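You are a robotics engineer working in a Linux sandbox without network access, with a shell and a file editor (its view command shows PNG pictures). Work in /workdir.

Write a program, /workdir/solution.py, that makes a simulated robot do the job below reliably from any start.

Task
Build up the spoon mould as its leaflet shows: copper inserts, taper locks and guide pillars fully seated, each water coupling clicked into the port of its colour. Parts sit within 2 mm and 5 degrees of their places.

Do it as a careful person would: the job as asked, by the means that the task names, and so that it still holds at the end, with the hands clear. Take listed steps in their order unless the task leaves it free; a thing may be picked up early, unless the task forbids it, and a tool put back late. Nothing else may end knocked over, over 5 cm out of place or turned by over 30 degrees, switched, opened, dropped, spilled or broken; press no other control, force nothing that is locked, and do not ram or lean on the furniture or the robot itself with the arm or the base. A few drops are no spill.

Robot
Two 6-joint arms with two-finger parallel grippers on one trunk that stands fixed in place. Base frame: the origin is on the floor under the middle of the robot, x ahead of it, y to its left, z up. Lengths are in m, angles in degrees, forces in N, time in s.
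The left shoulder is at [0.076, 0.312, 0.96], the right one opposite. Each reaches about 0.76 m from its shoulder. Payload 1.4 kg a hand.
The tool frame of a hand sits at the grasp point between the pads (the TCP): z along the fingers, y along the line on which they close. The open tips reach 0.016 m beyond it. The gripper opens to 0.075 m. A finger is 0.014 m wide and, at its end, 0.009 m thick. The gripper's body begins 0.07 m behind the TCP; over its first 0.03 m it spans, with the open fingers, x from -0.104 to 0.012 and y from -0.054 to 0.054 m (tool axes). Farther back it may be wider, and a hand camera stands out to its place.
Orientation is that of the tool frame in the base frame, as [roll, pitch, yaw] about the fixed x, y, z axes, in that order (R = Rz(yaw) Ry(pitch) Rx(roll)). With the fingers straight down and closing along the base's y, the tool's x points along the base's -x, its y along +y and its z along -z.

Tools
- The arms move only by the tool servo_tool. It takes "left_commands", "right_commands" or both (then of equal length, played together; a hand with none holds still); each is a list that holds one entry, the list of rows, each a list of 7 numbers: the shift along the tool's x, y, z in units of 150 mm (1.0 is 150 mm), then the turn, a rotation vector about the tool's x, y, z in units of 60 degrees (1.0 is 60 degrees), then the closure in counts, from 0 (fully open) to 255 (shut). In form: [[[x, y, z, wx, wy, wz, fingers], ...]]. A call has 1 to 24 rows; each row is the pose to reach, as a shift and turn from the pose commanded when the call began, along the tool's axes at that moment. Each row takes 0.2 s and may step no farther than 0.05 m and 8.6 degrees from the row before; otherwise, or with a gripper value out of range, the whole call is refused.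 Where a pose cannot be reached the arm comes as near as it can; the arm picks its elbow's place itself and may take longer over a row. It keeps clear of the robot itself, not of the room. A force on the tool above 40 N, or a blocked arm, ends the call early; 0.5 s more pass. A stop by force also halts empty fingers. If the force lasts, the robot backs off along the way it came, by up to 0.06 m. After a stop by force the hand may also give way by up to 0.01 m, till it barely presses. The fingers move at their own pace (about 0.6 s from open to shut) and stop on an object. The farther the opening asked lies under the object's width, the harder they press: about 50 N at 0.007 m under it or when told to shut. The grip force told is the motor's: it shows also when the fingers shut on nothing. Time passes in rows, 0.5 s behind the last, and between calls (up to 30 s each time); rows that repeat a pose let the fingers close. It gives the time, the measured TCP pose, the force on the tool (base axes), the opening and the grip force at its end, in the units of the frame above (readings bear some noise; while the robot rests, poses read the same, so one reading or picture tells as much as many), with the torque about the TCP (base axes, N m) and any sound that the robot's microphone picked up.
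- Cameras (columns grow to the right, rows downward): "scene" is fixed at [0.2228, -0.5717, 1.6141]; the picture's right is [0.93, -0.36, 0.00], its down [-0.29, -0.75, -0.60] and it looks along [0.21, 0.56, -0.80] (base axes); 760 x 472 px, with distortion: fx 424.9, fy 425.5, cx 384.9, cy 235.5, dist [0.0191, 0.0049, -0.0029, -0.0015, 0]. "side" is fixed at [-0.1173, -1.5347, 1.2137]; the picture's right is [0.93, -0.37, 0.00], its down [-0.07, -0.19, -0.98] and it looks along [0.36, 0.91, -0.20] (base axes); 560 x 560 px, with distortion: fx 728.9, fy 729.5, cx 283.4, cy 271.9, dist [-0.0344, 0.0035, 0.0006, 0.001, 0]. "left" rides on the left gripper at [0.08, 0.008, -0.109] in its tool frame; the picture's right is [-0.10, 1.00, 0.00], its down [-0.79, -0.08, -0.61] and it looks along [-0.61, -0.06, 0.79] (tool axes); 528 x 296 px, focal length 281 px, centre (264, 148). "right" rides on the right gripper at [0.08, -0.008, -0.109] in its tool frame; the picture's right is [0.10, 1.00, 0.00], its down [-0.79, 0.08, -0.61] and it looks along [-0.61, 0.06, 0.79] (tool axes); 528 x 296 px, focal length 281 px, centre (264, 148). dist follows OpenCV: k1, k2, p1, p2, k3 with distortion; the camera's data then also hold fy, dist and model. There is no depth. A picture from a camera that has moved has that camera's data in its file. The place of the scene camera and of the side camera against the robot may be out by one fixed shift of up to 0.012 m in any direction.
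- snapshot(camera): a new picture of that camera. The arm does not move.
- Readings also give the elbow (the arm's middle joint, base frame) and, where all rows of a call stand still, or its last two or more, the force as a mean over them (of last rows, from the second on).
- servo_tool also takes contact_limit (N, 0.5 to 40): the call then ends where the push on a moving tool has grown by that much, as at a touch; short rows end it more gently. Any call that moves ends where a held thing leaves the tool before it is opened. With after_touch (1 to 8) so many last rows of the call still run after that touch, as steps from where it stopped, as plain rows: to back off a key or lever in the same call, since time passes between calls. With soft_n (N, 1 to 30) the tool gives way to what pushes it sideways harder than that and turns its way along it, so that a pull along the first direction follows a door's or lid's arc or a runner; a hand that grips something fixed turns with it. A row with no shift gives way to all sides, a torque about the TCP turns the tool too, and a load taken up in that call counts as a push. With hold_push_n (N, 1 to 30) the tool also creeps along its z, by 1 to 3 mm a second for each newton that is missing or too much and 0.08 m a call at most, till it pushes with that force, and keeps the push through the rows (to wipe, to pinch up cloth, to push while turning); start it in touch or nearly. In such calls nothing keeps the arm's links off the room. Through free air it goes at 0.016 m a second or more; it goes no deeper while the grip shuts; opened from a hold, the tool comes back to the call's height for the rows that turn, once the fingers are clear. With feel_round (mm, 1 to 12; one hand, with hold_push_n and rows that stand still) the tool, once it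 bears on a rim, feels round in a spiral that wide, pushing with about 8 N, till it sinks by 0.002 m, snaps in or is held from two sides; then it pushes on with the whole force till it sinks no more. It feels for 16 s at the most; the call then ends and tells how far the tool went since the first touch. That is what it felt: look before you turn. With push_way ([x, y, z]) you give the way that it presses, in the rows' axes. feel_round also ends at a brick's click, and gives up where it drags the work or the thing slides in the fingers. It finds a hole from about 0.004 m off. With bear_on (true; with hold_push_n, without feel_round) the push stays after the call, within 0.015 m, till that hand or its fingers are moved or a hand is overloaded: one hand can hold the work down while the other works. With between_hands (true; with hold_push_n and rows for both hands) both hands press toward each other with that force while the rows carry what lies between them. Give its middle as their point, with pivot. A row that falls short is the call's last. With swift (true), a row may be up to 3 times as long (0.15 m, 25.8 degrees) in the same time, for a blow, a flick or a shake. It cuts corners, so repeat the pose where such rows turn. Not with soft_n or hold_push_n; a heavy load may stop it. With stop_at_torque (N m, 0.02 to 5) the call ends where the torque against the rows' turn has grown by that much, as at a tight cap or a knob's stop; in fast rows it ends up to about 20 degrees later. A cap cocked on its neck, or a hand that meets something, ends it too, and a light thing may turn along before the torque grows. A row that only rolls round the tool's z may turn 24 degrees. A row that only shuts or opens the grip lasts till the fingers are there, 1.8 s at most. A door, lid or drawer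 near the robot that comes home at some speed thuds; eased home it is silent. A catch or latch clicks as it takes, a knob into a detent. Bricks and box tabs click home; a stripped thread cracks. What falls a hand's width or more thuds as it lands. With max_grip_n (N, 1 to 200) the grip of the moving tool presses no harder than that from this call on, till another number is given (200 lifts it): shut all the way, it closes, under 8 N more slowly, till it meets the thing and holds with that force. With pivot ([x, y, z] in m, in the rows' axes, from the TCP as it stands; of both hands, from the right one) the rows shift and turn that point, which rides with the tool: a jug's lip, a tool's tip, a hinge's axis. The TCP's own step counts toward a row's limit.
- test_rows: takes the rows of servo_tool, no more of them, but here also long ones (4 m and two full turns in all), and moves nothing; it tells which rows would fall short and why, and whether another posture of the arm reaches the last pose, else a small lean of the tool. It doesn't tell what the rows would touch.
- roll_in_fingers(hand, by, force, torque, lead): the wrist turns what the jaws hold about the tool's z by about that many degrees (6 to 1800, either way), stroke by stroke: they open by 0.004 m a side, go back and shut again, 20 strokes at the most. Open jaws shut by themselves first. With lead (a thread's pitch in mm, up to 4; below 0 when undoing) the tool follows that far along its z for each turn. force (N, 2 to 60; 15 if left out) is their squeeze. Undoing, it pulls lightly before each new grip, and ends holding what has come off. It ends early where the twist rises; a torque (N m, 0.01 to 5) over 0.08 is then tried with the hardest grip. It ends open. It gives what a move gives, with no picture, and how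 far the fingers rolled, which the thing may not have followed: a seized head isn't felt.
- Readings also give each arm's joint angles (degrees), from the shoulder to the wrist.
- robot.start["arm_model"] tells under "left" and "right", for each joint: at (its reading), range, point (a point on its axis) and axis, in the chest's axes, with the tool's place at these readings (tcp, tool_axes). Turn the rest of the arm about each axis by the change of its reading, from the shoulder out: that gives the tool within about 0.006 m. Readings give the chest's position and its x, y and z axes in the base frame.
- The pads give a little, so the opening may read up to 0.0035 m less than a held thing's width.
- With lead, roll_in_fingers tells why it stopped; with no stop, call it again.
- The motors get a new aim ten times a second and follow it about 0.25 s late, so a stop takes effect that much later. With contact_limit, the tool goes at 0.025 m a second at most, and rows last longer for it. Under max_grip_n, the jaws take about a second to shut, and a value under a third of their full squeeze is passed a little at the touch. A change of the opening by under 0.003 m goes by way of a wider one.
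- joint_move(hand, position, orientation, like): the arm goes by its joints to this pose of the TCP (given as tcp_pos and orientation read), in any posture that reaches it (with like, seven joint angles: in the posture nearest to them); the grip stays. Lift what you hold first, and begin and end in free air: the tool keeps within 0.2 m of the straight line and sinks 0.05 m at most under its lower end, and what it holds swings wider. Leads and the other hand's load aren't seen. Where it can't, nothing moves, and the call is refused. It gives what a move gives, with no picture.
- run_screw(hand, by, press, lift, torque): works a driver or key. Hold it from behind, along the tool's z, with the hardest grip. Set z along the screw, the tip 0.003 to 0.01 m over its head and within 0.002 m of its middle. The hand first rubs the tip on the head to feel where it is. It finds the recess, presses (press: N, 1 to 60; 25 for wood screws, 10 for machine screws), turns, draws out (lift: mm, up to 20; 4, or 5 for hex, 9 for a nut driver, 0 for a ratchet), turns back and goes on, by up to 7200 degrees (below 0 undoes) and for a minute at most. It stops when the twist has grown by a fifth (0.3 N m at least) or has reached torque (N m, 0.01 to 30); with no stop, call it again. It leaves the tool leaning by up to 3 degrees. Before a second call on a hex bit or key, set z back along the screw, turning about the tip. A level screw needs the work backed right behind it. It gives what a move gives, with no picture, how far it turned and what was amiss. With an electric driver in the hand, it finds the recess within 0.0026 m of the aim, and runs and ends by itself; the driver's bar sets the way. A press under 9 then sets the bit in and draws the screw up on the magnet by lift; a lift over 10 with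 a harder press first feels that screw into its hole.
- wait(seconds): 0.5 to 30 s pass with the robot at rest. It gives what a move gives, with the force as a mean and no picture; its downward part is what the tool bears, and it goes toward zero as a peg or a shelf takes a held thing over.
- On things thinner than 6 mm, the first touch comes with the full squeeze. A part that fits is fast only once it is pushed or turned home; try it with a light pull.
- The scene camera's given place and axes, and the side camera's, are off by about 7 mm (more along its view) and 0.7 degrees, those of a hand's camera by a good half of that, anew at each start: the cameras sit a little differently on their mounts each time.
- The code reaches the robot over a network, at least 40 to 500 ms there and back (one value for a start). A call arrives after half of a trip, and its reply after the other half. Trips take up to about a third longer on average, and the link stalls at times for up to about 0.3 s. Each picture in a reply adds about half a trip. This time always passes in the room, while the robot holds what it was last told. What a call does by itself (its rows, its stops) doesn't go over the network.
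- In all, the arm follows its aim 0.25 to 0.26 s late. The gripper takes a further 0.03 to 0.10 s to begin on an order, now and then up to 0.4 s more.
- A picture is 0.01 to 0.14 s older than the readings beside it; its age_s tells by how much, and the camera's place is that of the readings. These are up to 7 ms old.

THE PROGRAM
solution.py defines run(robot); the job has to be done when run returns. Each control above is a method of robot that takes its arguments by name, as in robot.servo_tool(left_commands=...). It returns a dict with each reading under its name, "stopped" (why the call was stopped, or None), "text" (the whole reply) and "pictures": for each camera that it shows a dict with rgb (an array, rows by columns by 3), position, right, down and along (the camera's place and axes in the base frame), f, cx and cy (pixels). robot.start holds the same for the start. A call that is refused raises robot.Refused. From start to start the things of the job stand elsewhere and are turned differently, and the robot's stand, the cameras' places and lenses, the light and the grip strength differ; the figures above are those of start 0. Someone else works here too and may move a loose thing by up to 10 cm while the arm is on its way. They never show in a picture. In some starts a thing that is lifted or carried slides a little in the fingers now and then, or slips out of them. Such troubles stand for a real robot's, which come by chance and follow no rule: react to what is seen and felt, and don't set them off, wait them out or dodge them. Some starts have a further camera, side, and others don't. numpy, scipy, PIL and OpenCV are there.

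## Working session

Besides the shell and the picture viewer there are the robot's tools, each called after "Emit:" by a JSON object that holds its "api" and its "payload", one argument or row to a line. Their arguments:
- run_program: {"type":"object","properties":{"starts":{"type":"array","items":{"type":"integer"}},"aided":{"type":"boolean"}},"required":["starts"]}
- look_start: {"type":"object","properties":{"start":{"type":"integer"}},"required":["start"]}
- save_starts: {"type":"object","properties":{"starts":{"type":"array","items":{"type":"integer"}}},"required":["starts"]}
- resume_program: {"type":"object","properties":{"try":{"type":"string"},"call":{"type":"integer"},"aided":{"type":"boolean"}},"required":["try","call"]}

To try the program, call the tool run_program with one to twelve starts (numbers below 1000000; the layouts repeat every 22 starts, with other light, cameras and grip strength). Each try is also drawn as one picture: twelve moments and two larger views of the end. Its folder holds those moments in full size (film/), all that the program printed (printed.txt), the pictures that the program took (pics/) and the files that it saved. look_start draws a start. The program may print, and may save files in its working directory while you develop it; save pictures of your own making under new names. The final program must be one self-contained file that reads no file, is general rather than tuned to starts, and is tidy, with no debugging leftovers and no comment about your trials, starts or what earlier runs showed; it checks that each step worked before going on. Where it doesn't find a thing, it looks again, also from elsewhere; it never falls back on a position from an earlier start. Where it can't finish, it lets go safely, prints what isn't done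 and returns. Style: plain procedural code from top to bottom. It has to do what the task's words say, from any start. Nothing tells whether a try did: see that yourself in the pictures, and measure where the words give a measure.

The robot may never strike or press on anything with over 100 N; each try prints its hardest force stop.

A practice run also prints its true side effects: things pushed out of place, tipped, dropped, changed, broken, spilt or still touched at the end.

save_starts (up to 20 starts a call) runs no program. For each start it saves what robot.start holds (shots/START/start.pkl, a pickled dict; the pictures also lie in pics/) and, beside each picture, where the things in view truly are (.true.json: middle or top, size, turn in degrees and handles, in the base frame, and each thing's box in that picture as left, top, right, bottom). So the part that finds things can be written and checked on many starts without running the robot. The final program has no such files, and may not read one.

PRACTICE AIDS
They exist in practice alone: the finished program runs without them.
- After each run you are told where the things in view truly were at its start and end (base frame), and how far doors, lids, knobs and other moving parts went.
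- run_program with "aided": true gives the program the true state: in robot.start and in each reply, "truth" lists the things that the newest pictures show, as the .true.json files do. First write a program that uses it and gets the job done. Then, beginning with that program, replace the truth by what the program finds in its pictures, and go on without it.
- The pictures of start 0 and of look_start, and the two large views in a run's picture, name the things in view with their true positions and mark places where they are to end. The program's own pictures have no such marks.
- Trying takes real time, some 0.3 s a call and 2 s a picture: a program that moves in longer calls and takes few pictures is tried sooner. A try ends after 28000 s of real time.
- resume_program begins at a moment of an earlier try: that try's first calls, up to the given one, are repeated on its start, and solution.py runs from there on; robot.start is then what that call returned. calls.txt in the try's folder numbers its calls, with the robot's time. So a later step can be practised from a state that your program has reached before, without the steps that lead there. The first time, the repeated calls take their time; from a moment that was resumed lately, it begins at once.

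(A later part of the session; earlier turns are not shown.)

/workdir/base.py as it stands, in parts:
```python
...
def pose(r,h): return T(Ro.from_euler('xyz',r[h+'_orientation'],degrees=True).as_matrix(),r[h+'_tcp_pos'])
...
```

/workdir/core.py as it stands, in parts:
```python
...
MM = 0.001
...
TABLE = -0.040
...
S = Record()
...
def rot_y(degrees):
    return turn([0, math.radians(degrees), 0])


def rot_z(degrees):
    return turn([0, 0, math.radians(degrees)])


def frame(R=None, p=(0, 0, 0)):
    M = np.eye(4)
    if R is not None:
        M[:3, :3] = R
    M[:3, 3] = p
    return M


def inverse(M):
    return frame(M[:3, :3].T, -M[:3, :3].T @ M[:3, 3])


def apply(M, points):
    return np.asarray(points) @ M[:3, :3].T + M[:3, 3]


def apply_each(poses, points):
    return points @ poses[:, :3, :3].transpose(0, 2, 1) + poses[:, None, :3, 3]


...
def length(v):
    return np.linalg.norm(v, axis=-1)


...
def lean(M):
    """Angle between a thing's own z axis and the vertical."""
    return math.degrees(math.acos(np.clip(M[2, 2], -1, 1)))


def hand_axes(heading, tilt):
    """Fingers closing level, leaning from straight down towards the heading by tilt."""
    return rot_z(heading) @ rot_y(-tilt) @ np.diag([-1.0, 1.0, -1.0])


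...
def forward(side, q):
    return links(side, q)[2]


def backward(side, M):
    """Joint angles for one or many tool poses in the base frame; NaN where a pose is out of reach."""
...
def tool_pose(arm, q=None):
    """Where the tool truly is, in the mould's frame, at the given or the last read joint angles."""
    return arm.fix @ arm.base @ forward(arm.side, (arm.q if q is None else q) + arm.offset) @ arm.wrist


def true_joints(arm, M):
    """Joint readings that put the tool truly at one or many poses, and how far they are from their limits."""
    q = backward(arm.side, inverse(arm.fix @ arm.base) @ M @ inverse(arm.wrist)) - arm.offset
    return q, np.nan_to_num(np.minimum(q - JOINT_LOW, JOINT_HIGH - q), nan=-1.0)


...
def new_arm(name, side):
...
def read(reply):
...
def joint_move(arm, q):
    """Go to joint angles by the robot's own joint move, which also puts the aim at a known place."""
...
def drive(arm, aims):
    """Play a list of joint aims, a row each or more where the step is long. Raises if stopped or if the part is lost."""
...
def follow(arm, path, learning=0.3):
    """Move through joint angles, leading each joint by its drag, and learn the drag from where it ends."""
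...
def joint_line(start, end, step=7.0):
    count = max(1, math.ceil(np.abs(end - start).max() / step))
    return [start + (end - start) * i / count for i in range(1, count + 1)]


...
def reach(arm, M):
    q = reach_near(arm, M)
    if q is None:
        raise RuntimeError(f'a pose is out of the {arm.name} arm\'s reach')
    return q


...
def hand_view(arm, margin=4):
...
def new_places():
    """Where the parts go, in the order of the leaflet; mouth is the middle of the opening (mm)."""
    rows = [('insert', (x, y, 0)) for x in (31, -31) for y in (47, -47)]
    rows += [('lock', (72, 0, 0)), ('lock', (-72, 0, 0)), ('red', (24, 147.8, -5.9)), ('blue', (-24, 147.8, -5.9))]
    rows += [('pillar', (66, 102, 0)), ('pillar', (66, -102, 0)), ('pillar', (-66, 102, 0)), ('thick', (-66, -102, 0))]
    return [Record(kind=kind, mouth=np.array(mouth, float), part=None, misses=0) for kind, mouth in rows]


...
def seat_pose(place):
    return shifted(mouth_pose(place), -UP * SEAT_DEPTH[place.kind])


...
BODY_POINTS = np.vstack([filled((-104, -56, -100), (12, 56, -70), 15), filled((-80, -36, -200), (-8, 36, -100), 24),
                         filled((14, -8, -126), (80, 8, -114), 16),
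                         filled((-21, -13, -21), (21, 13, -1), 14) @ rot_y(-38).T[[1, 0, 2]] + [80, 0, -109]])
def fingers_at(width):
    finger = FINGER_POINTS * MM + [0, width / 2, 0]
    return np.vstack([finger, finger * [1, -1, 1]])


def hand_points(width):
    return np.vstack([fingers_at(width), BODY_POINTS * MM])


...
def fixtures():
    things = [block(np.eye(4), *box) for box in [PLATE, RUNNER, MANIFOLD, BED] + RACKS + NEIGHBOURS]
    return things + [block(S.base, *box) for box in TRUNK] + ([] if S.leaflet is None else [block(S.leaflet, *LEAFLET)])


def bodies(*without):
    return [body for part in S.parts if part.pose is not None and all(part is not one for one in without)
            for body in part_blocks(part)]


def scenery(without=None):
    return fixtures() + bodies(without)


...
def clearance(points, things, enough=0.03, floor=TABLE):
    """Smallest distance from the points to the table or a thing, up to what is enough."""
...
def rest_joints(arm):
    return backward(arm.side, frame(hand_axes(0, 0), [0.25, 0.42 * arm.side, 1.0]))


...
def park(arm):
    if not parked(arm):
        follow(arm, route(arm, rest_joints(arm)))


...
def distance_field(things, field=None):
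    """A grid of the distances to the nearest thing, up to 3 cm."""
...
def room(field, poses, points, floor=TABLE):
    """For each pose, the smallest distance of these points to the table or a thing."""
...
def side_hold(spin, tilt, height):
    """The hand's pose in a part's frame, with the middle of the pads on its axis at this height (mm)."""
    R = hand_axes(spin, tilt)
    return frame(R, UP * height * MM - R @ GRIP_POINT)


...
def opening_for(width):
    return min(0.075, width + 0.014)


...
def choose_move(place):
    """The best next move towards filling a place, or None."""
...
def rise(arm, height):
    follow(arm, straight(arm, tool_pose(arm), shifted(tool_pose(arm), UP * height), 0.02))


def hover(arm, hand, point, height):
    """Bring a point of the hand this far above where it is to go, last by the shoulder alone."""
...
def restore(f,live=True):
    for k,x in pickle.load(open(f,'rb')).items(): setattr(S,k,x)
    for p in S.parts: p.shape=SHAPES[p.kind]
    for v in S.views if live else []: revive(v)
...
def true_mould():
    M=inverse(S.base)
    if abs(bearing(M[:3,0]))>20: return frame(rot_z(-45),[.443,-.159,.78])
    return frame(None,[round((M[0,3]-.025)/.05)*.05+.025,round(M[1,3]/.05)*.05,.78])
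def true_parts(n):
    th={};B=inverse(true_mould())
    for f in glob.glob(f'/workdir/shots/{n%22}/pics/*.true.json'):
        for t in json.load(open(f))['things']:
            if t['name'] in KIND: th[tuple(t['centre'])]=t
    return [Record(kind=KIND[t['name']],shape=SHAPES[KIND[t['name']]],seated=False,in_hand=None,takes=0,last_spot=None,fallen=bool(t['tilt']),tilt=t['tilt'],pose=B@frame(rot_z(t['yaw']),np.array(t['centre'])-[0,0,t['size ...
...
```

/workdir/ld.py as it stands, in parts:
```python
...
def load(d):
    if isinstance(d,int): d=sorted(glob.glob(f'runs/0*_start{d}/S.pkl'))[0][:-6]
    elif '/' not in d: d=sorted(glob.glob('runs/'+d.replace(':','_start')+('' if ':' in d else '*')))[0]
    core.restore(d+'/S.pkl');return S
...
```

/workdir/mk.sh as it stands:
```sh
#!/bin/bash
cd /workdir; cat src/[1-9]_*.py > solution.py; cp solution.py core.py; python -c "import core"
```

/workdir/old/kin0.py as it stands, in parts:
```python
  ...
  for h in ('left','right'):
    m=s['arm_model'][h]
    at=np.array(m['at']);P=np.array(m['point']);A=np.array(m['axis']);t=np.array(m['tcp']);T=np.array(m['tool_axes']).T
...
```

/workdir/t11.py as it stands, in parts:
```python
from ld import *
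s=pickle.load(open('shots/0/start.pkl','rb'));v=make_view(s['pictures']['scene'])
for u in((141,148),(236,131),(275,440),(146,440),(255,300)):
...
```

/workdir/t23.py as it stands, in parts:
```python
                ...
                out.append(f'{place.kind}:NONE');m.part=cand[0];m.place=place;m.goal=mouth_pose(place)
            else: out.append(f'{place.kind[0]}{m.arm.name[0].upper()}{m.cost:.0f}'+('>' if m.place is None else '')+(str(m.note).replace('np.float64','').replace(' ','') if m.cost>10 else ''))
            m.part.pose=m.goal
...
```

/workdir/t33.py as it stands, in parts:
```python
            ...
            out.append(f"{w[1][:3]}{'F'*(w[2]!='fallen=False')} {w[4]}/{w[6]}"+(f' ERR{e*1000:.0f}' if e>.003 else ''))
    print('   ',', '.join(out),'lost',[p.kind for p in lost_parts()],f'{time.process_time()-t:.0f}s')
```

```bash
cd /workdir; cat >> ld.py <<'E'
FALL={(7,'blue'):(104,60,-.025),(7,'pillar'):(178,94,-.030),(11,'blue'):(21,90,-.0305),(13,'blue'):(17,90,-.0305)}
def world(n):
    core.restore(f'v/surv{n}.pkl',False);S.views=[];S.log=[];S.places=new_places()
    B=S.base
    if n==11: S.base=inverse(frame(None,[.525,0,.78]))
    T=true_parts(n);S.base=B;S.parts=[]
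    for place in S.places:
        p=next(p for p in T if p.kind==place.kind);T=[o for o in T if o is not p];S.parts.append(p);p.failed=[];p.width=0
        if p.tilt:
            c=apply(p.pose,[0,0,.011 if p.kind=='blue' else .01]);b=FALL[n,p.kind]
            R=rot_z(b[0])@rot_y(b[1]);p.pose=frame(R,np.r_[c[:2],b[2]]-R[:,2]*p.shape.height/2)
    for a in S.arms: a.q=rest_joints(a);a.held=None;a.fix=np.eye(4)
    S.field=distance_field(fixtures())
E
cat > t40.py <<'E'
from ld import *
for n in eval(sys.argv[1]):
    world(n);t=time.process_time();out=[]
    for place in S.places:
        for k in range(4):
            m=choose_move(place)
            if m is None:
                p=next(p for p in S.parts if p.kind==place.kind and not p.seated)
                out.append(f'{place.kind}:NONE{(p.pose[:2,3]*1000).round().astype(int)}');p.pose=seat_pose(place);p.seated=True;place.part=p;break
            hand=m.part.pose@m.hold;fc=clearance(apply(hand,fingers_at(opening_for(m.width))),scenery(m.part),floor=-1)
            out.append(f'{place.kind[0]}{m.arm.name[0].upper()}{m.cost:.0f}'+('>' if m.place is None else '')+(f'{(m.part.pose[:2,3]*1000).round().astype(int)}'+str(m.note).replace('np.float64','').replace(' ','')+f'c{fc*1000:.0f}' if m.cost>10 or fc<.004 else ''))
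            m.part.pose=m.goal;m.part.fallen=lean(m.goal)>20
            if m.place: m.part.pose=seat_pose(place);m.part.seated=True;place.part=m.part;break
    print(n,f'{time.process_time()-t:.0f}s',*out,flush=True)
E
(python t40.py "range(0,22,2)" > v/o1 2>&1 &  python t40.py "range(1,22,2)" > v/o2 2>&1; wait); sort -n v/o1 v/o2
```

```text
0 5s iL2 iL4 iR3 iL1 lL2 lL1 rL4 bL2 pL0 pR1 pL0 tR1
1 6s iL1 iR1 iR0 iR0 lR1 lL1 rL2 bL2 pR1 pR0 pR1 tR0
2 6s iL1 iL2 iL0 iR1 lL1 lL1 rL2 bL2 pL1 pR0 pL1 tR0
3 11s iL2 iR3 iL1 iR1 lL3 lL1 rL2 bL7 pL1 pR1 pL7 tR1
4 7s iL4 iL2 iR2 iL1 lL1 lL1 rL9[104 107](0,(35,29),5.2,0.5)c1 bL2 pL0 pR1 pL0 tR0
5 6s iL0 iL1 iL1 iL9[115 -10](0,(90,35,24.3),7.3,1.6)c1 lL1 lL1 rL2 bL2 pL1 pR0 pR3 tR0
6 5s iL2 iR3 iL1 iR1 lL4 lL2 rL3 bL3 pL1 pR1 pR1 tR0
7 59s iL1 iR1 iL0 iR0 lR1 lL1 rL3 bL6[ 28 178](0,(-25,23.5),2.3,3.2)c2 pL0 pR3 pL1 tR2
8 6s iL2 iL2 iL0 iR5> iR1 lL2 lL1 rL2 bL2 pL1 pR1 pR4 tR2
9 6s iL1 iR1 iL2 iR1 lL1 lL1 rL2 bL2 pL1 pR0 pR0 tR0
10 7s iL2 iR2 iL1 iR5> iR1 lL2 lL1 rL2 blue:NONE[114  -3] pL1 pR1 pR1 tR1
11 6s iL2 iR2 iL1 iR0 lL2 lL1 rL2 blue:NONE[ 10 177] pL0 pR0 pR1 tR0
12 6s iL0 iR1 iL0 iR0 lL1 lL1 rL2 bL2 pL0 pR0 pL1 tR0
13 66s iL1 iR1 iL1 iR0 lL1 lL14[116 -13](0,(40,30),7.7,0.5)c2 rL2 bL16>[103 161](1,(120,23.5),4.6,11.7)c17 bL4 pL0 pR0 pR1 tR0
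14 15s iL6> iL2 iR4[-112 -160](0,(90,50,24.3),1.9,2.3)c3 iL6> iL2 iL2 lL12[-187   -6](0,(55,23),1.4,9.0)c30 lL7[ 67 193](0,(50,23),4.2,0.8)c-1 rL3 bL2 pL1 pR1 pR1 thick:NONE[ 180 -292]
15 14s iR0 iR0 iR1 iL3 lL3 lock:NONE[148 272] rL3 bR9 pR0 pR0 pL0 tR0
16 14s iL0 iL1 iL0 iR4> iL0 lL1 lL1 rL6[104  86](0,(30,29),2.9,0.4)c1 bL3 pL1 pR0 pR9[ 138 -336](0,(40,64),3.5,3.3)c2 tR0
17 10s iL0 iR1 iR0 iR1 lL1 lL1 rL2 bL4 pR2 pR1 pR1 tR0
18 10s iL1 iL2 iL0 iL1 lL1 lL15[215 252](0,(60,30),7.6,1.0)c9 rL3 bL2 pL6 pR1 pR1 tR0
19 10s iL0 iL1 iL0 iR0 lL1 lL1 rL2 bL2 pL0 pR0 pL1 tL1
20 6s iL1 iL1 iL0 iL0 lL1 lL1 rL2 bL2 pL0 pR1 pR5 tR0
21 19s iL2 iR2 iL1 iR1 lL4 lL1 rL2 bL4 pR5> pL1 pR1 pR1 tR0
```

```bash
cd /workdir; for d in 018_start110 018_start120 018_start115 018_start117 018_start124 017_start1 017_start2 017_start9; do echo $d; grep "at grip\|MOVE" runs/$d/log.txt | sed 's/\[t=.*//; s/np.float64//g; s/  */ /g; s/ at grip//' | awk '/MOVE/{printf "\n%s %s:", $2, $(NF-8)} !/MOVE/{printf "%s", $0}' | grep "\[" | cut -c1-110 | head -14 | tr '\n' '|'; echo; done; tail -3 runs/018_start110/log.txt
```

```text
018_start110
insert 47.]: [0.3 1.1 1.5] [0.7 0.8 0.3]|insert -47.]: [2.3 0.2 0.4]|insert 47.]: [0.2 2.7 0.2]|insert -47.]: [0.8 1.5 1.7] [1. 0.8 0.3]|lock [72.: [0.1 3.2 1.3] [1.2 1.1 0.9]|lock [-72.: [1.5 2.5 2.1] [0.6 0.5 0.5]|red 24.: [6.2 6.2 8.3] [2.9 2.4 1.6]|blue [-24.: [2. 0.1 0.9]|pillar 66.: [2.3 2.8 4.6] [0.7 1.2 1.9]|pillar 66.: [0.3 3.4 0.9] [1.4 0.1 1.5]|pillar [-66.: [1.2 1.4 1.5]|thick -66.: [0.5 1.5 1.8]|
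018_start120
insert 47.]: [1.1 2.6 1.5] [1.6 1. 0.4]|insert -47.]: [2.1 2.3 0.2]|insert 47.]: [0.2 0.1 1.6] [0.3 0.5 0.4]|insert -245.]: [0.4 2.9 0.1]|insert -47.]: [0.8 1.2 1.2]|lock [72.: [0.1 2. 2.9] [0.5 1.6 1.7]|lock [-72.: [1.4 1.3 0.2]|red 24.: [2. 0.9 2.1] [1.4 0.8 0. ]|pillar 66.: [0.1 0.9 2.5] [1.5 0.8 0.1]|pillar 66.: [0.5 1.8 0.2]|pillar [-66.: [1.3 2.2 4.2] [0.5 0.7 1.2]|thick -66.: [0.9 1.6 3.6] [1.3 2.1 1.4]|
018_start115
insert 47.]: [0.2 0.1 0.8]|insert -47.]: [1.1 1.3 1.3]|insert 47.]: [1.1 1. 1. ]|lock [72.: [2.5 1.7 1.4]|lock [-72.: [1.9 0.3 1. ]|red 24.: [0.8 2.5 0.1]|blue [-24.: [0.8 0.1 0.1]|pillar 66.: [0.4 1.6 2.1] [0.1 1.7 1. ]|pillar 66.: [0.2 1.4 1.3]|pillar [-66.: [0.1 0.7 4. ] [1.2 1.2 2.1]|thick -66.: [1.6 0.9 0.5]|
018_start117
insert -47.]: [0.7 2.9 2.5] [1.8 1. 0.3]|insert 47.]: [0.6 0.4 0.2]|insert -47.]: [0.9 3.7 0.5] [1.5 1.6 1.2]|lock [72.:|lock [72.: [1.5 0.2 0.3]|lock [72.: [1.7 1. 0.7]|red 24.: [5.2 1.8 5.5] [3.4 0.3 0.2] [2.2 0.4 0.1]|pillar 66.: [1.5 1.1 1.1]|pillar 66.: [ 9.7 1. 10. ] [1.2 0.6 2.8] [1.3 0.6 0.6]|pillar [:|pillar [-66.:|pillar [-66.:|pillar [-66.:|pillar [-66.:|
018_start124
insert 140.]: [1.5 1.8 0.1]|insert 47.]: [0.8 1.2 0.1]|insert -47.]: [0.8 2.1 1.7] [1. 1.1 0.7]|insert 47.]: [15.6 0.4 23.4] [13.3 0.4 22.1] [13.4 0.3 20.4]|insert 140.]: [0.6 2.2 0.6]|insert 47.]: [1.1 1.3 0. ]|insert 105.]: [0. 0.5 1.5] [0.9 0.3 0.2]|insert -47.]: [12.3 12.5 4.2] [0.1 1.1 7.9] [0.2 0.6 2.4] [1.8 3.7 3.4]|insert -47.]: [11.5 6.6 10. ] [0.9 5.6 2.9] [1.7 1.4 2.5] [0.6 0.9 0.3]|
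017_start1
insert 47.]: [0.8 0.9 0.6]|insert -47.]: [1.2 1. 0.1]|insert [:|insert 47.]: [0.1 1. 0.4]|insert -47.]: [3. 1.6 1. ]|lock [72.: [3.4 0.1 1.3] [1.2 2.1 0. ]|lock [-72.: [3.4 0.2 0.1] [0.4 0.2 0.2]|red 24.: [0.9 0. 0.8]|blue [-24.: [1.2 0.8 1. ]|pillar 66.: [2.6 3.7 2.5] [1.1 1.6 1.2]|pillar [:|pillar [:|pillar [:|pillar [:|
017_start2
insert 47.]: [2.5 1.8 2.7] [1.4 2. 1.2]|insert -47.]: [1. 0.2 1.5] [0.9 2.5 0.3]|insert 47.]: [1.7 0.9 2.2] [1.7 1.6 0.7]|insert -47.]: [2.6 0.8 1.2]|lock [72.: [1.2 1.8 1. ]|lock [-72.: [4. 0.2 1. ] [1.7 1.5 1.4]|red 24.: [0. 1.3 1.6]|blue [-24.: [2.9 0.5 0.4] [0.6 0.3 0.9]|pillar 66.: [0.6 1.9 4.2] [1.7 0.2 0.6]|pillar 66.: [0.1 0. 0.1]|pillar [-66.:|pillar [-66.: [0.1 2.1 1.7]|thick -66.: [2.5 2.9 2.2] [1. 1.2 0.8]|thick -66.: [1. 0.4 1.4]|
017_start9
insert 47.]: [1.1 0.2 0. ]|insert -47.]: [1.3 2.7 0.7]|insert 47.]: [2.9 1.9 1. ]|insert -47.]: [2.8 0.2 2.2] [1.6 0.6 1.5]|lock [72.: [0.1 2.7 0.1]|lock [-72.: [1.7 2.4 1.1]|red 24.: [2.4 2.2 1.2]|blue [-24.: [0.4 1.6 1.2]|pillar 66.: [0.5 3.6 1.8] [0.5 2.1 1. ]|pillar 66.: [1.9 1.8 0.4]|pillar [-66.: [3.4 1.5 1.3] [0.6 1.2 0.1]|thick -66.: [4.9 1.6 2.8] [2.1 0.6 0.1]|
   in place 0.88 158 rise 0.2 lean 0.1 [0.1 0.2] [True, True, True, True]
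The mould is built up.
END [t=759 real=1947 cpu=155]
```

```bash
cd /workdir; cat > t41.py <<'E'
from ld import *
HARD={4:('red',104,107),5:('insert',115,-10),10:('blue',114,-3),13:('lock',116,-13),14:('thick',180,-292),114:('lock',67,193),15:('lock',148,272),16:('red',104,86),116:('pillar',138,-336),18:('lock',215,252),3:('blue',173,255),7:('thick',217,-270)}
for n,(kind,x,y) in HARD.items():
    world(n%100);p=min((p for p in S.parts if p.kind==kind),key=lambda p:length(p.pose[:2,3]-[x/1e3,y/1e3]))
    out=[]
    for name,field in (('now',distance_field(bodies(p),S.field)),('alone',S.field)):
        res=[]
        for h,w in {'insert':[(24.3,62),(24.3,38)],'lock':[(18.5,26),(23,26),(30,18)],'red':[(23.5,19),(29,19),(41,9)],'blue':[(23.5,19),(29,19),(41,9)]}.get(kind,[(54,20),(64,20),(70,20)]):
            spins=range(0,360,5) if kind!='insert' else ((90,270) if w>50 else (0,180))
            G=[(s,t) for s in spins for t in np.arange(0,78,2.)];H=p.pose@np.array([side_hold(s,t,h) for s,t in G]);best=(-9,)
            for a in S.arms:
                q,sp=true_joints(a,H);g=np.flatnonzero(sp.min(1)>1)
                if len(g):
                    b=room(field,H[g],BODY_POINTS*MM);f=room(field,H[g],fingers_at(min(.075,(w+12)*MM)),TABLE-.006);c=np.minimum(b-.002,f);i=c.argmax()
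                    if c[i]>best[0]: best=(c[i],f'{a.name[0]} h{h} s{G[g[i]][0]} t{G[g[i]][1]:.0f} q3={q[g[i],2]:.0f} b{b[i]*1e3:.0f} f{f[i]*1e3:.0f}')
            res.append(best[-1])
        print(n,kind,name,res)
E
python t41.py
```

```text
4 red now ['l h23.5 s165 t32 q3=30 b30 f1', 'l h29 s165 t32 q3=29 b30 f2', 'l h41 s165 t32 q3=27 b30 f7']
4 red alone ['l h23.5 s165 t32 q3=30 b30 f1', 'l h29 s165 t32 q3=29 b30 f2', 'l h41 s165 t32 q3=27 b30 f7']
5 insert now ['l h24.3 s90 t34 q3=34 b17 f2', 'l h24.3 s0 t56 q3=29 b-1 f-9']
5 insert alone ['l h24.3 s90 t34 q3=34 b17 f2', 'l h24.3 s0 t56 q3=29 b-1 f-9']
10 blue now ['l h23.5 s120 t44 q3=26 b3 f-2', 'l h29 s120 t44 q3=25 b7 f2', 'l h41 s120 t44 q3=24 b13 f10']
10 blue alone ['l h23.5 s120 t44 q3=26 b3 f-2', 'l h29 s120 t44 q3=25 b7 f2', 'l h41 s120 t44 q3=24 b13 f10']
13 lock now ['l h18.5 s200 t38 q3=32 b1 f0', 'l h23 s205 t38 q3=28 b6 f3', 'l h30 s205 t38 q3=27 b13 f6']
13 lock alone ['l h18.5 s200 t38 q3=32 b1 f0', 'l h23 s205 t38 q3=28 b6 f3', 'l h30 s205 t38 q3=27 b13 f6']
14 thick now ['r h54 s225 t72 q3=24 b-5 f10', 'r h64 s225 t72 q3=26 b5 f11', 'r h70 s225 t72 q3=27 b11 f14']
14 thick alone ['r h54 s225 t72 q3=24 b-5 f10', 'r h64 s225 t72 q3=26 b5 f11', 'r h70 s225 t72 q3=27 b11 f14']
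114 lock now ['l h18.5 s60 t52 q3=30 b8 f1', 'l h23 s55 t58 q3=28 b5 f4', 'l h30 s55 t58 q3=28 b12 f9']
114 lock alone ['l h18.5 s60 t52 q3=30 b17 f1', 'l h23 s55 t58 q3=28 b5 f4', 'l h30 s55 t58 q3=28 b12 f9']
15 lock now ['r h18.5 s135 t64 q3=25 b-17 f10', 'r h23 s130 t64 q3=23 b-12 f16', 'r h30 s135 t64 q3=27 b-6 f19']
15 lock alone ['r h18.5 s135 t64 q3=25 b-17 f10', 'r h23 s130 t64 q3=23 b-12 f16', 'r h30 s135 t64 q3=27 b-6 f19']
16 red now ['l h23.5 s85 t22 q3=34 b30 f3', 'l h29 s85 t22 q3=33 b30 f4', 'l h41 s85 t22 q3=31 b30 f8']
16 red alone ['l h23.5 s85 t22 q3=34 b30 f3', 'l h29 s85 t22 q3=33 b30 f4', 'l h41 s85 t22 q3=31 b30 f8']
116 pillar now ['r h54 s250 t34 q3=32 b10 f3', 'r h64 s250 t34 q3=29 b10 f6', 'r h70 s245 t34 q3=34 b13 f8']
116 pillar alone ['r h54 s250 t34 q3=32 b10 f3', 'r h64 s250 t34 q3=29 b10 f6', 'r h70 s245 t34 q3=34 b13 f8']
18 lock now ['l h18.5 s140 t56 q3=23 b4 f4', 'l h23 s135 t58 q3=28 b5 f10', 'l h30 s135 t58 q3=29 b12 f14']
18 lock alone ['l h18.5 s140 t56 q3=23 b4 f4', 'l h23 s135 t58 q3=28 b5 f10', 'l h30 s135 t58 q3=29 b12 f14']
3 blue now ['l h23.5 s210 t52 q3=27 b23 f22', 'l h29 s210 t52 q3=27 b28 f28', 'l h41 s205 t54 q3=30 b30 f30']
3 blue alone ['l h23.5 s210 t52 q3=27 b23 f22', 'l h29 s210 t52 q3=27 b28 f28', 'l h41 s205 t54 q3=30 b30 f30']
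7 thick now ['r h54 s65 t52 q3=48 b30 f27', 'r h64 s65 t52 q3=48 b30 f28', 'r h70 s55 t54 q3=52 b30 f28']
7 thick alone ['r h54 s65 t52 q3=48 b30 f27', 'r h64 s65 t52 q3=48 b30 f28', 'r h70 s55 t54 q3=52 b30 f28']
```

```bash
cd /workdir; cat > t42.py <<'E'
from ld import *
for n in range(22):
    core.restore(f'v/surv{n}.pkl',False)
    T=true_mould() if n!=11 else frame(None,[.525,0,.78]);o=[]
    for a in S.arms:
        sh=apply(T@a.base,[.06,.3*a.side,.96])-[.06,.3*a.side,.96]
        # far pose: nominal reach vs calibrated
        q=backward(a.side,frame(hand_axes(0,58),[.76,.3*a.side,.78]));qq=q-a.offset
        d=(T@tool_pose(a,qq))[:3,3]-forward(a.side,q)[:3,3]
        o.append(f'{a.name[0]} base {(sh*1e3).round().astype(int)} far {(d*1e3).round().astype(int)} off {a.offset.round(1)} mount {((a.mount[:3,3]-new_arm(a.name,a.side).mount[:3,3])*1e3).round().astype(int)}')
    print(n,' | '.join(o).replace('  ',' '))
import pickle
s=pickle.load(open('shots/0/start.pkl','rb'));print([(j.get('name'),j['range']) for j in s['arm_model']['left']['joints']] if 'joints' in s['arm_model']['left'] else s['arm_model']['left'])
E
python t42.py
```

```text
0 l base [13 9 -2] far [16 2 16] off [-1.1 1.2 0.4 2.6 -2.8 4.3] mount [ 3 3 -8] | r base [ 8 3 -1] far [10 11 13] off [-0.6 0.9 0.9 1.5 0.7 -1.8] mount [-7 -2 7]
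1 l base [ 9 4 -2] far [13 3 19] off [ 0.1 2. -0.5 2.7 0.1 1.9] mount [ 2 4 -2] | r base [17 2 -1] far [19 22 16] off [-1.3 1.2 0.8 3.3 1. -2. ] mount [-1 1 -4]
2 l base [ 7 0 -2] far [ 8 -10  8] off [-0.5 0.6 0.1 1.5 0.7 -0.3] mount [1 3 1] | r base [ 1 -2 1] far [ 2 0 12] off [-0.5 0.7 0.4 -0.3 -1.7 -0.7] mount [ 4 -7 -4]
3 l base [-5 -1 0] far [-4 -7 14] off [-0.2 1.1 -0.1 -1.1 0.9 0.5] mount [-4 0 5] | r base [-5 0 1] far [-3 -4 16] off [ 0.6 1.  0.4 -1.4 0.9 1.5] mount [-3 -1 4]
4 l base [14 -2 -2] far [15 -3 8] off [ 0.9 1. -0.1 3.6 2.4 -2.5] mount [-3 -2 3] | r base [12 -3 -1] far [15 9 15] off [-1.2 1.1 0.6 2.6 -1.6 -1.4] mount [-1 -3 1]
5 l base [2 1 0] far [ 5 6 17] off [ 0.2 1.2 0.3 0.1 -1.2 -2.3] mount [ 1 1 -2] | r base [15 -1 -3] far [17 14 8] off [-0.8 0.3 1.  2.7 0.9 0.4] mount [ 2 2 -2]
6 l base [-7 0 -1] far [-5 -4 14] off [-0.2 1.3 -0.4 -1.2 0.5 -0.2] mount [ 4 -4 2] | r base [3 1 3] far [ 5 9 21] off [-0.4 1.5 0.8 0.  0.9 -0. ] mount [ 0 -3 5]
7 l base [-10  0  0] far [-8 -1 14] off [-0.1 1.3 -0.4 -1.9 0. -1. ] mount [1 1 2] | r base [ 2 1 -2] far [ 5 6 13] off [ 0.2 0.2 0.9 -0.3 1.6 0.3] mount [-6 5 5]
8 l base [-3 2 -1] far [-1 -2 10] off [-0.3 0.4 0.4 -1. -0.4 0.8] mount [-5 -1 10] | r base [0 0 0] far [ 2 -3 12] off [ 0.1 0.7 0.4 -0.3 -0.7 -1.6] mount [ 5 -3 4]
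9 l base [10 7 0] far [14 10 22] off [-0.2 2.2 -0.1 2.3 -3.1 -1.3] mount [ 3 -1 -1] | r base [11 0 -1] far [13 4 7] off [-0.9 0.3 0.7 2.1 -1.  2. ] mount [ 1 -4 2]
10 l base [ 5 2 -2] far [ 7 -5 11] off [-0.  0.8 0.2 1.2 1.5 4.4] mount [ 5 1 -1] | r base [10 0 -1] far [11 10 11] off [-0.4 0.6 1.  1.7 1.2 2.1] mount [ 0 -1 6]
11 l base [-10  0  0] far [ -7 -12 17] off [-1.6 1.2 0.1 -2.4 -1.7 -2.5] mount [ 2 -4 -7] | r base [ 5 -2 -1] far [ 7 -7 14] off [ 0.3 0.6 0.8 0.3 -0.7 1.4] mount [ 0 -3 2]
12 l base [ 0 0 -1] far [ 2 5 14] off [ 1.2 1.1 -0.1 0.  2.1 0.9] mount [-3 1 5] | r base [-4 0 0] far [-2 2 15] off [ 0.4 1.  0.1 -1.1 1.1 -0.8] mount [ 3 2 -9]
13 l base [-8 1 0] far [-5 4 20] off [ 0.4 1.5 -0. -1.9 0.2 0.7] mount [-2 3 1] | r base [12 -1 -2] far [14 5 11] off [-0.4 0.7 0.5 2.6 0. -0.1] mount [-1 -6 6]
14 l base [ 0 2 -1] far [ 3 2 13] off [-0.1 1.1 0.  0.1 -0.5 0.6] mount [ 1 -1 -3] | r base [-10  5  0] far [-8 -6 15] off [ 1.7 1.2 -0.3 -1.7 3.4 0.3] mount [ 3 -4 4]
15 l base [15 2 -2] far [17 0 10] off [-0.7 1.  0.2 3.3 -1.2 -0.3] mount [-2 -3 5] | r base [-18  0  0] far [-17  1 13] off [-0.3 -0.  0.7 -5.6 -0.4 -0.2] mount [ 2 -3 -2]
16 l base [5 3 1] far [ 8 7 18] off [-0.2 1.3 0.4 0.6 -1.8 1.7] mount [ 1 3 -4] | r base [-5 4 -1] far [-3 9 11] off [ 0.3 0.5 0.5 -1.7 2.3 -3.2] mount [ 0 4 -3]
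17 l base [ 6 -1 0] far [10 -5 18] off [0.3 1.4 0.3 1.4 2.5 4.1] mount [4 0 0] | r base [12 -1 -2] far [15 8 14] off [-0.9 0.8 0.8 2.1 -0.5 2. ] mount [ 3 -2 10]
18 l base [18 2 -1] far [19 -1 12] off [-0.2 1.2 0.3 4.  0.2 2.1] mount [ 6 -4 1] | r base [-7 0 0] far [-5 0 12] off [ 0.2 0.6 0.3 -1.9 0.4 0.3] mount [-3 -4 -1]
19 l base [ 4 0 -1] far [ 6 1 16] off [0.4 1. 0.4 0.5 1.2 2.6] mount [ 0 -2 3] | r base [-13 -2  0] far [-11 -9 12] off [ 0.1 1.1 -0.4 -2.5 -1.8 -0.3] mount [-3 0 -3]
20 l base [-2 2 0] far [-1 10 12] off [ 0.3 0.9 0.1 -0.5 -1.2 0.7] mount [-3 1 3] | r base [-11 -1  0] far [-10 -1 12] off [-0.5 0.9 -0.1 -2.3 -1.3 1. ] mount [ 5 -1 -8]
21 l base [-9 -3 1] far [-7 -4 17] off [ 0.1 1.2 0.2 -2.5 0.5 -3.3] mount [-3 3 1] | r base [-8 -4 -1] far [-5 -8 15] off [ 0.2 1.1 -0.1 -1.6 -1.2 2.5] mount [2 2 2]
{'at': [-38.55, 5.16, 0.0, 101.62, 73.81, 90.74, -37.8], 'range': [[-148.0, 173.0], [-88.0, 118.0], [0.0, 0.0], [2.0, 175.0], [-88.0, 88.0], [2.0, 178.0], [-118.0, 118.0]], 'point': [[0.06, 0.3, -0.0409], [0.0757, 0.3124, 0.0], [0.0757, 0.3124, 0.0], [0.0942, 0.3272, 0.2629], [0.2912, 0.4842, 0.2496], [0.3215, 0.5084, 0.1752], [0.29, 0.4839, 0.1403]], 'axis': [[0.0, 0.0, -1.0], [-0.6232, 0.782, 0.0], [0.0, 0.0, 0.0], [-0.6232, 0.782, 0.0], [-0.6232, 0.782, 0.0], [0.782, 0.6232, -0.0105], [0.0163, -0.0036, 0.9999]], 'slides': [False, False, False, False, False, False, False], 'tcp': [0.2439, 0.4838, 0.0101], 'tool_axes': [[-0.9998, -0.0131, 0.0162], [-0.013, 0.9999, 0.0038], [-0.0163, 0.0036, -0.9999]]}
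```

```bash
cd /workdir; tail -3 runs/020_start21/calls.txt | cut -c1-200; cat > exp.py <<'E'
R=S.robot;restore('/workdir/runs/020_start21/S0.pkl',False);S.robot=R;S.views=[];read(R.start)
S.parts=true_parts(21);S.field=distance_field(fixtures());F=distance_field(bodies(),S.field);S.caution=.03
for arm in S.arms: joint_move(arm,arm.reading)
for arm in S.arms[::-1]:
  for tilt in (60,68,76,-50):
    arm.closure=120
    C=[(h,x,y) for h in range(-100,101,10) for x in np.arange(-.2,.25,.015) for y in np.arange(-.4,.3,.015)]
    P=hand_points(.04);low=(P@hand_axes(0,tilt).T)[:,2];z=TABLE-low.min()-.012
    H=np.array([frame(hand_axes(h,tilt),[x,y,z]) for h,x,y in C])
    q,sp=true_joints(arm,H);g=np.flatnonzero((sp.min(1)>4)&(q[:,2]>40))
    cam=apply_each(H[g],P[low.argmin()][None])[:,0];g=g[(cam[:,0]>-.2)&(cam[:,1]<.28)]
    if not len(g): print('none',arm.name,tilt);continue
    c=room(F,H[g],P,-1)-np.abs(np.array(C)[g,0])*1e-5;i=g[c.argmax()]
    print(arm.name,tilt,C[i],'clear',c.max()*1e3,'low point',P[low.argmin()]*1e3)
    if c.max()<.008: continue
    hover(arm,H[i],np.zeros(3),0.03)
    start=arm.aim.copy();out=[]
    for k in range(1,11):
        drive(arm,[start+[0,.45*k,0,0,0,0]]*2)
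        out.append(f'{(apply(tool_pose(arm),P)[:,2].min()-TABLE)*1e3:.1f}({S.log[-1][4][2]:.0f})')
    print('  model gap(force)',*out,'tilt',180-lean(tool_pose(arm)))
    rise(arm,.06)
  park(arm)
E
./mk.sh
```

```text
31 62.0 s snapshot
32 65.9 s servo_tool
33 66.1 s snapshot
```

Emit:
{"api": "resume_program", "payload": {
  "try": "020_start21",
  "call": 33
}}

```text
start 21: the program ran to its end; ended at 236 s after 98 calls; force stops 0; side effects: none; picture: runs/021_start21/film.png
truly, at the start (base frame, m): cavity insert middle [0.423, 0.156, 0.752], turned -136.0 degrees; cavity insert middle [0.377, 0.041, 0.752], turned -146.0 degrees; cavity insert middle [0.418, -0.046, 0.752], turned -70.0 degrees; cavity insert middle [0.441, -0.196, 0.752], turned 53.0 degrees; guide pillar middle [0.687, -0.164, 0.778], turned 163.0 degrees; guide pillar middle [0.691, -0.227, 0.778], turned 27.0 degrees; guide pillar middle [0.552, -0.262, 0.778], turned -149.0 degrees; thick guide pillar middle [0.439, -0.308, 0.778], turned 96.0 degrees; taper lock middle [0.446, 0.041, 0.757], turned 165.0 degrees; taper lock middle [0.405, 0.231, 0.757], turned -156.0 degrees; blue water coupling middle [0.595, 0.271, 0.763], turned -138.0 degrees; red water coupling middle [0.518, 0.201, 0.763], turned -71.0 degrees; blue hose plug middle [0.396, -0.438, 0.747], turned 180.0 degrees; yellow hose plug middle [0.436, -0.438, 0.747], turned 180.0 degrees; blue hose plug middle [0.476, -0.438, 0.747], turned 180.0 degrees; yellow hose plug middle [0.516, -0.438, 0.747], turned 180.0 degrees
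truly, at the end (base frame, m): cavity insert middle [0.423, 0.156, 0.752], turned -136.0 degrees; cavity insert middle [0.377, 0.041, 0.752], turned -146.0 degrees; cavity insert middle [0.418, -0.046, 0.752], turned -70.0 degrees; cavity insert middle [0.441, -0.196, 0.752], turned 53.0 degrees; guide pillar middle [0.687, -0.164, 0.778], turned 163.0 degrees; guide pillar middle [0.691, -0.227, 0.778], turned 27.0 degrees; guide pillar middle [0.552, -0.262, 0.778], turned -149.0 degrees; thick guide pillar middle [0.485, -0.348, 0.752], turned 45.0 degrees; taper lock middle [0.446, 0.041, 0.757], turned 165.0 degrees; taper lock middle [0.405, 0.231, 0.757], turned -156.0 degrees; blue water coupling middle [0.595, 0.271, 0.763], turned -138.0 degrees; red water coupling middle [0.518, 0.201, 0.763], turned -71.0 degrees; blue hose plug middle [0.396, -0.438, 0.747], turned 180.0 degrees; yellow hose plug middle [0.436, -0.438, 0.747], turned 180.0 degrees; blue hose plug middle [0.476, -0.438, 0.747], turned 180.0 degrees; yellow hose plug middle [0.516, -0.438, 0.747], turned 180.0 degrees
left -50 (60, -0.185, 0.2000000000000005) clear 3.445002162456513 low point [-104.  -56.  -70.]
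END [t=236 real=222 cpu=31 m=179 v=0]
```

```bash
cd /workdir; cat runs/021_start21/log.txt | cut -c1-220
```

```text
right 60 (90, -0.2, -0.11499999999999977) clear 17.953083252906797 low point [ 103.2  -21.  -117.5]
  model gap(force) 11.2(4) 9.4(3) 5.7(3) 4.7(4) 2.6(4) 0.3(4) -2.5(3) -3.6(3) -4.0(6) -3.9(6) tilt 60.29439357101732
right 68 (90, -0.2, -0.12999999999999978) clear 28.03692813813686 low point [ 103.2  -21.  -117.5]
  model gap(force) 13.5(2) 10.9(3) 8.4(2) 8.0(4) 5.1(3) 3.8(2) 0.1(3) -1.1(5) -2.4(5) -2.8(6) tilt 68.44385343824152
right 76 (70, -0.16999999999999998, -0.12999999999999978) clear 29.299999329447747 low point [ 103.2  -21.  -117.5]
  model gap(force) 10.1(4) 7.7(5) 6.6(3) 2.7(3) -0.0(4) -1.8(6) -1.8(7) -1.9(8) -2.2(11) -2.2(12) tilt 77.48437576695085
right -50 (100, -0.2, -0.385) clear 9.425894521176815 low point [-104.  -56.  -70.]
  model gap(force) 15.0(3) 12.6(4) 10.5(4) 8.5(3) 7.1(4) 4.9(5) 4.6(8) 4.9(8) 4.8(9) 4.8(12) tilt 49.71066043264983
left 60 (-100, -0.2, -0.2799999999999999) clear 18.18584667146206 low point [ 103.2  -21.  -117.5]
  model gap(force) 12.6(3) 12.3(4) 2.6(4) 2.9(4) -2.7(4) -2.9(5) -2.9(7) -2.9(6) -3.3(8) -3.6(9) tilt 61.540433099286844
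left 68 (-10, -0.04999999999999988, 0.2750000000000006) clear 29.83564121425152 low point [ 103.2  -21.  -117.5]
  model gap(force) 2.3(3) 1.1(4) -3.1(4) -3.4(6) -3.4(7) -3.4(10) -3.3(13) -3.4(16) -3.5(18) -3.6(18) tilt 68.97814757095135
left 76 (-10, -0.034999999999999865, 0.2750000000000006) clear 29.89999932944775 low point [ 103.2  -21.  -117.5]
  model gap(force) 5.3(4) 3.4(3) 1.3(2) -1.6(5) -1.8(6) -2.0(10) -2.1(12) -2.3(17) -2.8(17) -2.9(20) tilt 77.37050693116437
left -50 (60, -0.185, 0.2000000000000005) clear 3.445002162456513 low point [-104.  -56.  -70.]
END [t=236 real=222 cpu=31 m=179 v=0]
```

View /workdir/runs/021_start21/film.png

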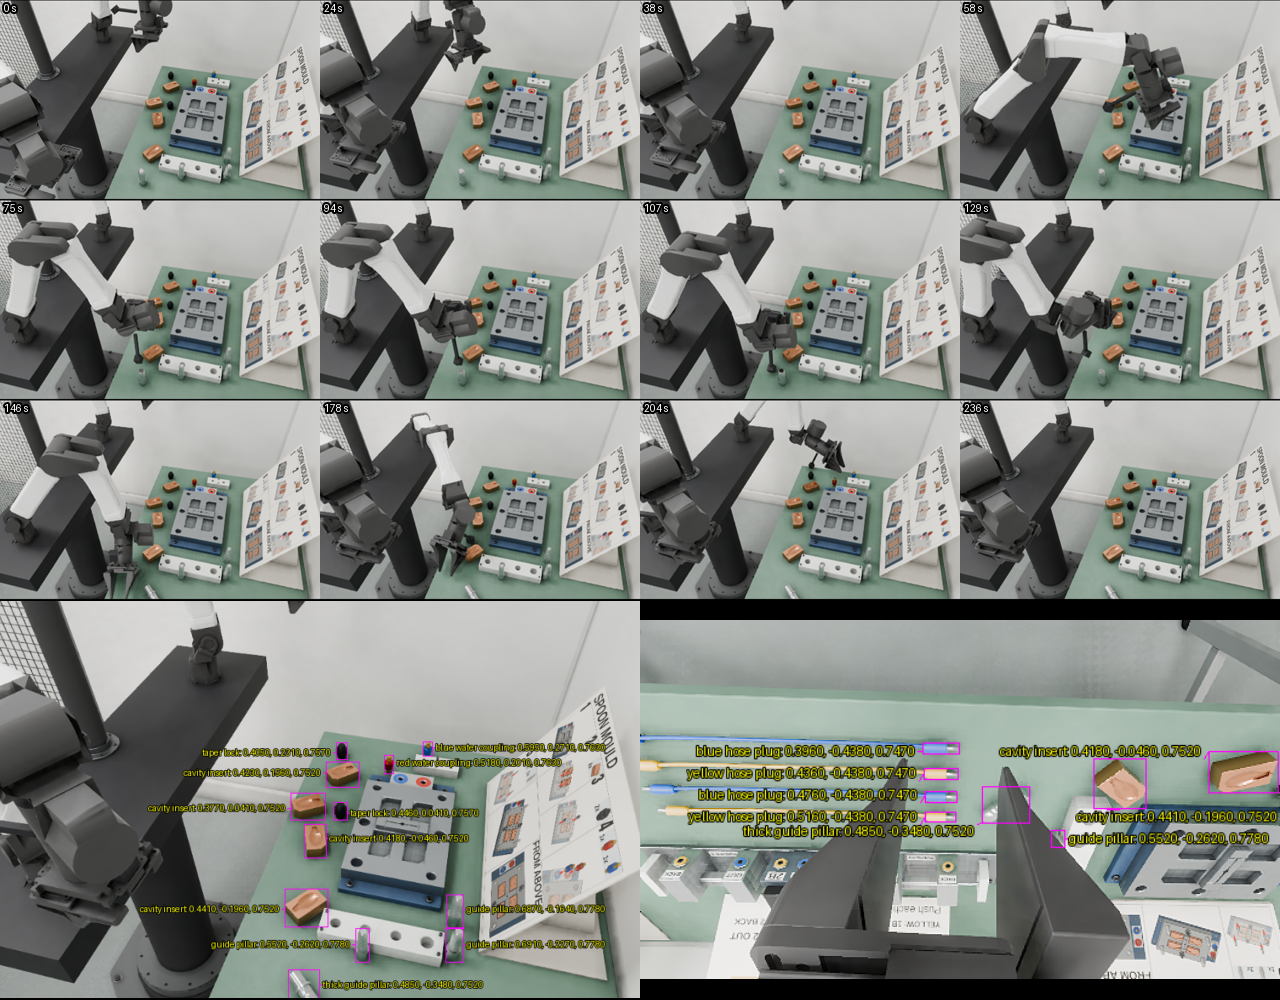

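```bash
cd /workdir; cat > exp.py <<'E'
R=S.robot;restore('/workdir/runs/020_start21/S0.pkl',False);S.robot=R;S.views=[];read(R.start)
S.parts=true_parts(21);S.field=distance_field(fixtures());S.caution=.03
for arm in S.arms: joint_move(arm,arm.reading)
L,Rr=S.arms
B=S.base
k=0
for heading,tilt,clo in ((90,0,0),(90,0,255),(0,0,0),(-60,0,255),(90,70,0),(90,70,255)):
    M=B@frame(hand_axes(heading,tilt),[.40,-.10 if tilt==0 else .0,1.0 if tilt==0 else 1.06])
    Rr.closure=clo;follow(Rr,joint_line(Rr.q,reach(Rr,M)))
    if k==0:
        C=B@frame(hand_axes(-90,52)@L.mount[:3,:3],[.40,.30,1.10])@inverse(L.mount)
        follow(L,joint_line(L.q,reach(L,C)))
    v=hand_view(L);v.other=tool_pose(Rr);v.ow=Rr.width;v.oq=Rr.q;k+=1
E
./mk.sh
```

```text
(no output)
```

Emit:
{"api": "resume_program", "payload": {
  "try": "020_start21",
  "call": 33
}}

```text
start 21: the program ran to its end; ended at 70 s after 3 calls; force stops 0; side effects: none; picture: runs/022_start21/film.png
truly, at the start (base frame, m): cavity insert middle [0.423, 0.156, 0.752], turned -136.0 degrees; cavity insert middle [0.377, 0.041, 0.752], turned -146.0 degrees; cavity insert middle [0.418, -0.046, 0.752], turned -70.0 degrees; cavity insert middle [0.441, -0.196, 0.752], turned 53.0 degrees; guide pillar middle [0.687, -0.164, 0.778], turned 163.0 degrees; guide pillar middle [0.691, -0.227, 0.778], turned 27.0 degrees; guide pillar middle [0.552, -0.262, 0.778], turned -149.0 degrees; thick guide pillar middle [0.439, -0.308, 0.778], turned 96.0 degrees; taper lock middle [0.446, 0.041, 0.757], turned 165.0 degrees; taper lock middle [0.405, 0.231, 0.757], turned -156.0 degrees; blue water coupling middle [0.595, 0.271, 0.763], turned -138.0 degrees; red water coupling middle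 [0.518, 0.201, 0.763], turned -71.0 degrees; blue hose plug middle [0.396, -0.438, 0.747], turned 180.0 degrees; yellow hose plug middle [0.436, -0.438, 0.747], turned 180.0 degrees; blue hose plug middle [0.476, -0.438, 0.747], turned 180.0 degrees; yellow hose plug middle [0.516, -0.438, 0.747], turned 180.0 degrees
truly, at the end (base frame, m): cavity insert middle [0.423, 0.156, 0.752], turned -136.0 degrees; cavity insert middle [0.377, 0.041, 0.752], turned -146.0 degrees; cavity insert middle [0.418, -0.046, 0.752], turned -70.0 degrees; cavity insert middle [0.441, -0.196, 0.752], turned 53.0 degrees; guide pillar middle [0.687, -0.164, 0.778], turned 163.0 degrees; guide pillar middle [0.691, -0.227, 0.778], turned 27.0 degrees; guide pillar middle [0.552, -0.262, 0.778], turned -149.0 degrees; thick guide pillar middle [0.439, -0.308, 0.778], turned 96.0 degrees; taper lock middle [0.446, 0.041, 0.757], turned 165.0 degrees; taper lock middle [0.405, 0.231, 0.757], turned -156.0 degrees; blue water coupling middle [0.595, 0.271, 0.763], turned -138.0 degrees; red water coupling middle [0.518, 0.201, 0.763], turned -71.0 degrees; blue hose plug middle [0.396, -0.438, 0.747], turned 180.0 degrees; yellow hose plug middle [0.436, -0.438, 0.747], turned 180.0 degrees; blue hose plug middle [0.476, -0.438, 0.747], turned 180.0 degrees; yellow hose plug middle [0.516, -0.438, 0.747], turned 180.0 degrees
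RuntimeError: a pose is out of the left arm's reach
END [t=70 real=4 cpu=1 m=174 v=0]
```

```bash
cd /workdir; cat > exp.py <<'E'
R=S.robot;restore('/workdir/runs/020_start21/S0.pkl',False);S.robot=R;S.views=[];read(R.start)
S.parts=true_parts(21);S.field=distance_field(fixtures());S.caution=.03
for arm in S.arms: joint_move(arm,arm.reading)
L,Rr=S.arms
B=S.base
k=0
for heading,tilt,clo in ((90,0,0),(90,0,255),(0,0,0),(0,0,255),(-60,0,255),(90,60,0)):
    M=B@frame(hand_axes(heading,tilt),[.36,-.12 if tilt==0 else -.02,.96 if tilt==0 else 1.03])
    Rr.closure=clo;follow(Rr,joint_line(Rr.q,reach(Rr,M)))
    if k==0:
        C=B@frame(hand_axes(-90,50)@L.mount[:3,:3],[.36,.30,1.06])@inverse(L.mount)
        follow(L,joint_line(L.q,reach(L,C)))
    v=hand_view(L);v.other=tool_pose(Rr);v.ow=Rr.width;v.oq=Rr.q;k+=1
E
python - <<'E'
from ld import *
world(21);L,R=S.arms;B=S.base
for heading,tilt,clo in ((90,0,0),(0,0,0),(-60,0,255),(90,60,0)):
    print(true_joints(R,B@frame(hand_axes(heading,tilt),[.36,-.12 if tilt==0 else -.02,.96 if tilt==0 else 1.03])))
for x in (.3,.36,.42):
  for z in (1.0,1.06): print(x,z,true_joints(L,B@frame(hand_axes(-90,50)@L.mount[:3,:3],[x,.30,z])@inverse(L.mount)))
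E
```

```text
(array([ 35.77,  23.04,  81.35,  77.06,  90.54, -56.66]), array([129.23,  86.96,  59.35,   5.94,  79.46,  56.34]))
(array([27.14, 26.38, 76.68, 78.48, 90.63, 24.71]), array([137.86,  83.62,  54.68,   4.52,  79.37,  88.29]))
(array([23.49, 18.26, 88.1 , 75.18, 90.69, 81.06]), array([141.51,  91.74,  66.1 ,   7.82,  79.31,  31.94]))
(array([ 27.15,   5.21, 102.14,  35.32,  40.46, -46.12]), array([137.85,  85.21,  62.86,  47.68,  30.46,  66.88]))
0.3 1.0 (array([  8.62,  -9.56, 117.73,  64.25,  40.35, -73.75]), array([148.62,  70.44,  47.27,  18.75,  30.35,  39.25]))
0.3 1.06 (array([  8.6 ,  -9.06, 103.65,  77.87,  40.34, -73.79]), array([148.6 ,  70.94,  61.35,   5.13,  30.34,  39.21]))
0.36 1.0 (array([  6.94,   3.98, 104.79,  65.59,  40.12, -76.3 ]), array([146.94,  83.98,  60.21,  17.41,  30.12,  36.7 ]))
0.36 1.06 (array([  6.93,   4.35,  90.72,  79.3 ,  40.12, -76.32]), array([146.93,  84.35,  68.72,   3.7 ,  30.12,  36.68]))
0.42 1.0 (array([  5.82,  17.38,  88.72,  69.56,  40.  , -78.02]), array([145.82,  92.62,  66.72,  13.44,  30.  ,  34.98]))
0.42 1.06 (array([  5.81,  18.47,  73.57,  83.63,  40.  , -78.03]), array([145.81,  91.53,  51.57,  -0.63,  30.  ,  34.97]))
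```

Emit:
{"api": "resume_program", "payload": {
  "try": "020_start21",
  "call": 33
}}

```text
start 21: the program ran to its end; ended at 92 s after 16 calls; force stops 0; side effects: none; picture: runs/023_start21/film.png
truly, at the start (base frame, m): cavity insert middle [0.423, 0.156, 0.752], turned -136.0 degrees; cavity insert middle [0.377, 0.041, 0.752], turned -146.0 degrees; cavity insert middle [0.418, -0.046, 0.752], turned -70.0 degrees; cavity insert middle [0.441, -0.196, 0.752], turned 53.0 degrees; guide pillar middle [0.687, -0.164, 0.778], turned 163.0 degrees; guide pillar middle [0.691, -0.227, 0.778], turned 27.0 degrees; guide pillar middle [0.552, -0.262, 0.778], turned -149.0 degrees; thick guide pillar middle [0.439, -0.308, 0.778], turned 96.0 degrees; taper lock middle [0.446, 0.041, 0.757], turned 165.0 degrees; taper lock middle [0.405, 0.231, 0.757], turned -156.0 degrees; blue water coupling middle [0.595, 0.271, 0.763], turned -138.0 degrees; red water coupling middle [0.518, 0.201, 0.763], turned -71.0 degrees; blue hose plug middle [0.396, -0.438, 0.747], turned 180.0 degrees; yellow hose plug middle [0.436, -0.438, 0.747], turned 180.0 degrees; blue hose plug middle [0.476, -0.438, 0.747], turned 180.0 degrees; yellow hose plug middle [0.516, -0.438, 0.747], turned 180.0 degrees
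truly, at the end (base frame, m): cavity insert middle [0.423, 0.156, 0.752], turned -136.0 degrees; cavity insert middle [0.377, 0.041, 0.752], turned -146.0 degrees; cavity insert middle [0.418, -0.046, 0.752], turned -70.0 degrees; cavity insert middle [0.441, -0.196, 0.752], turned 53.0 degrees; guide pillar middle [0.687, -0.164, 0.778], turned 163.0 degrees; guide pillar middle [0.691, -0.227, 0.778], turned 27.0 degrees; guide pillar middle [0.552, -0.262, 0.778], turned -149.0 degrees; thick guide pillar middle [0.439, -0.308, 0.778], turned 96.0 degrees; taper lock middle [0.446, 0.041, 0.757], turned 165.0 degrees; taper lock middle [0.405, 0.231, 0.757], turned -156.0 degrees; blue water coupling middle [0.595, 0.271, 0.763], turned -138.0 degrees; red water coupling middle [0.518, 0.201, 0.763], turned -71.0 degrees
END [t=91 real=28 cpu=1 m=174 v=6]
```

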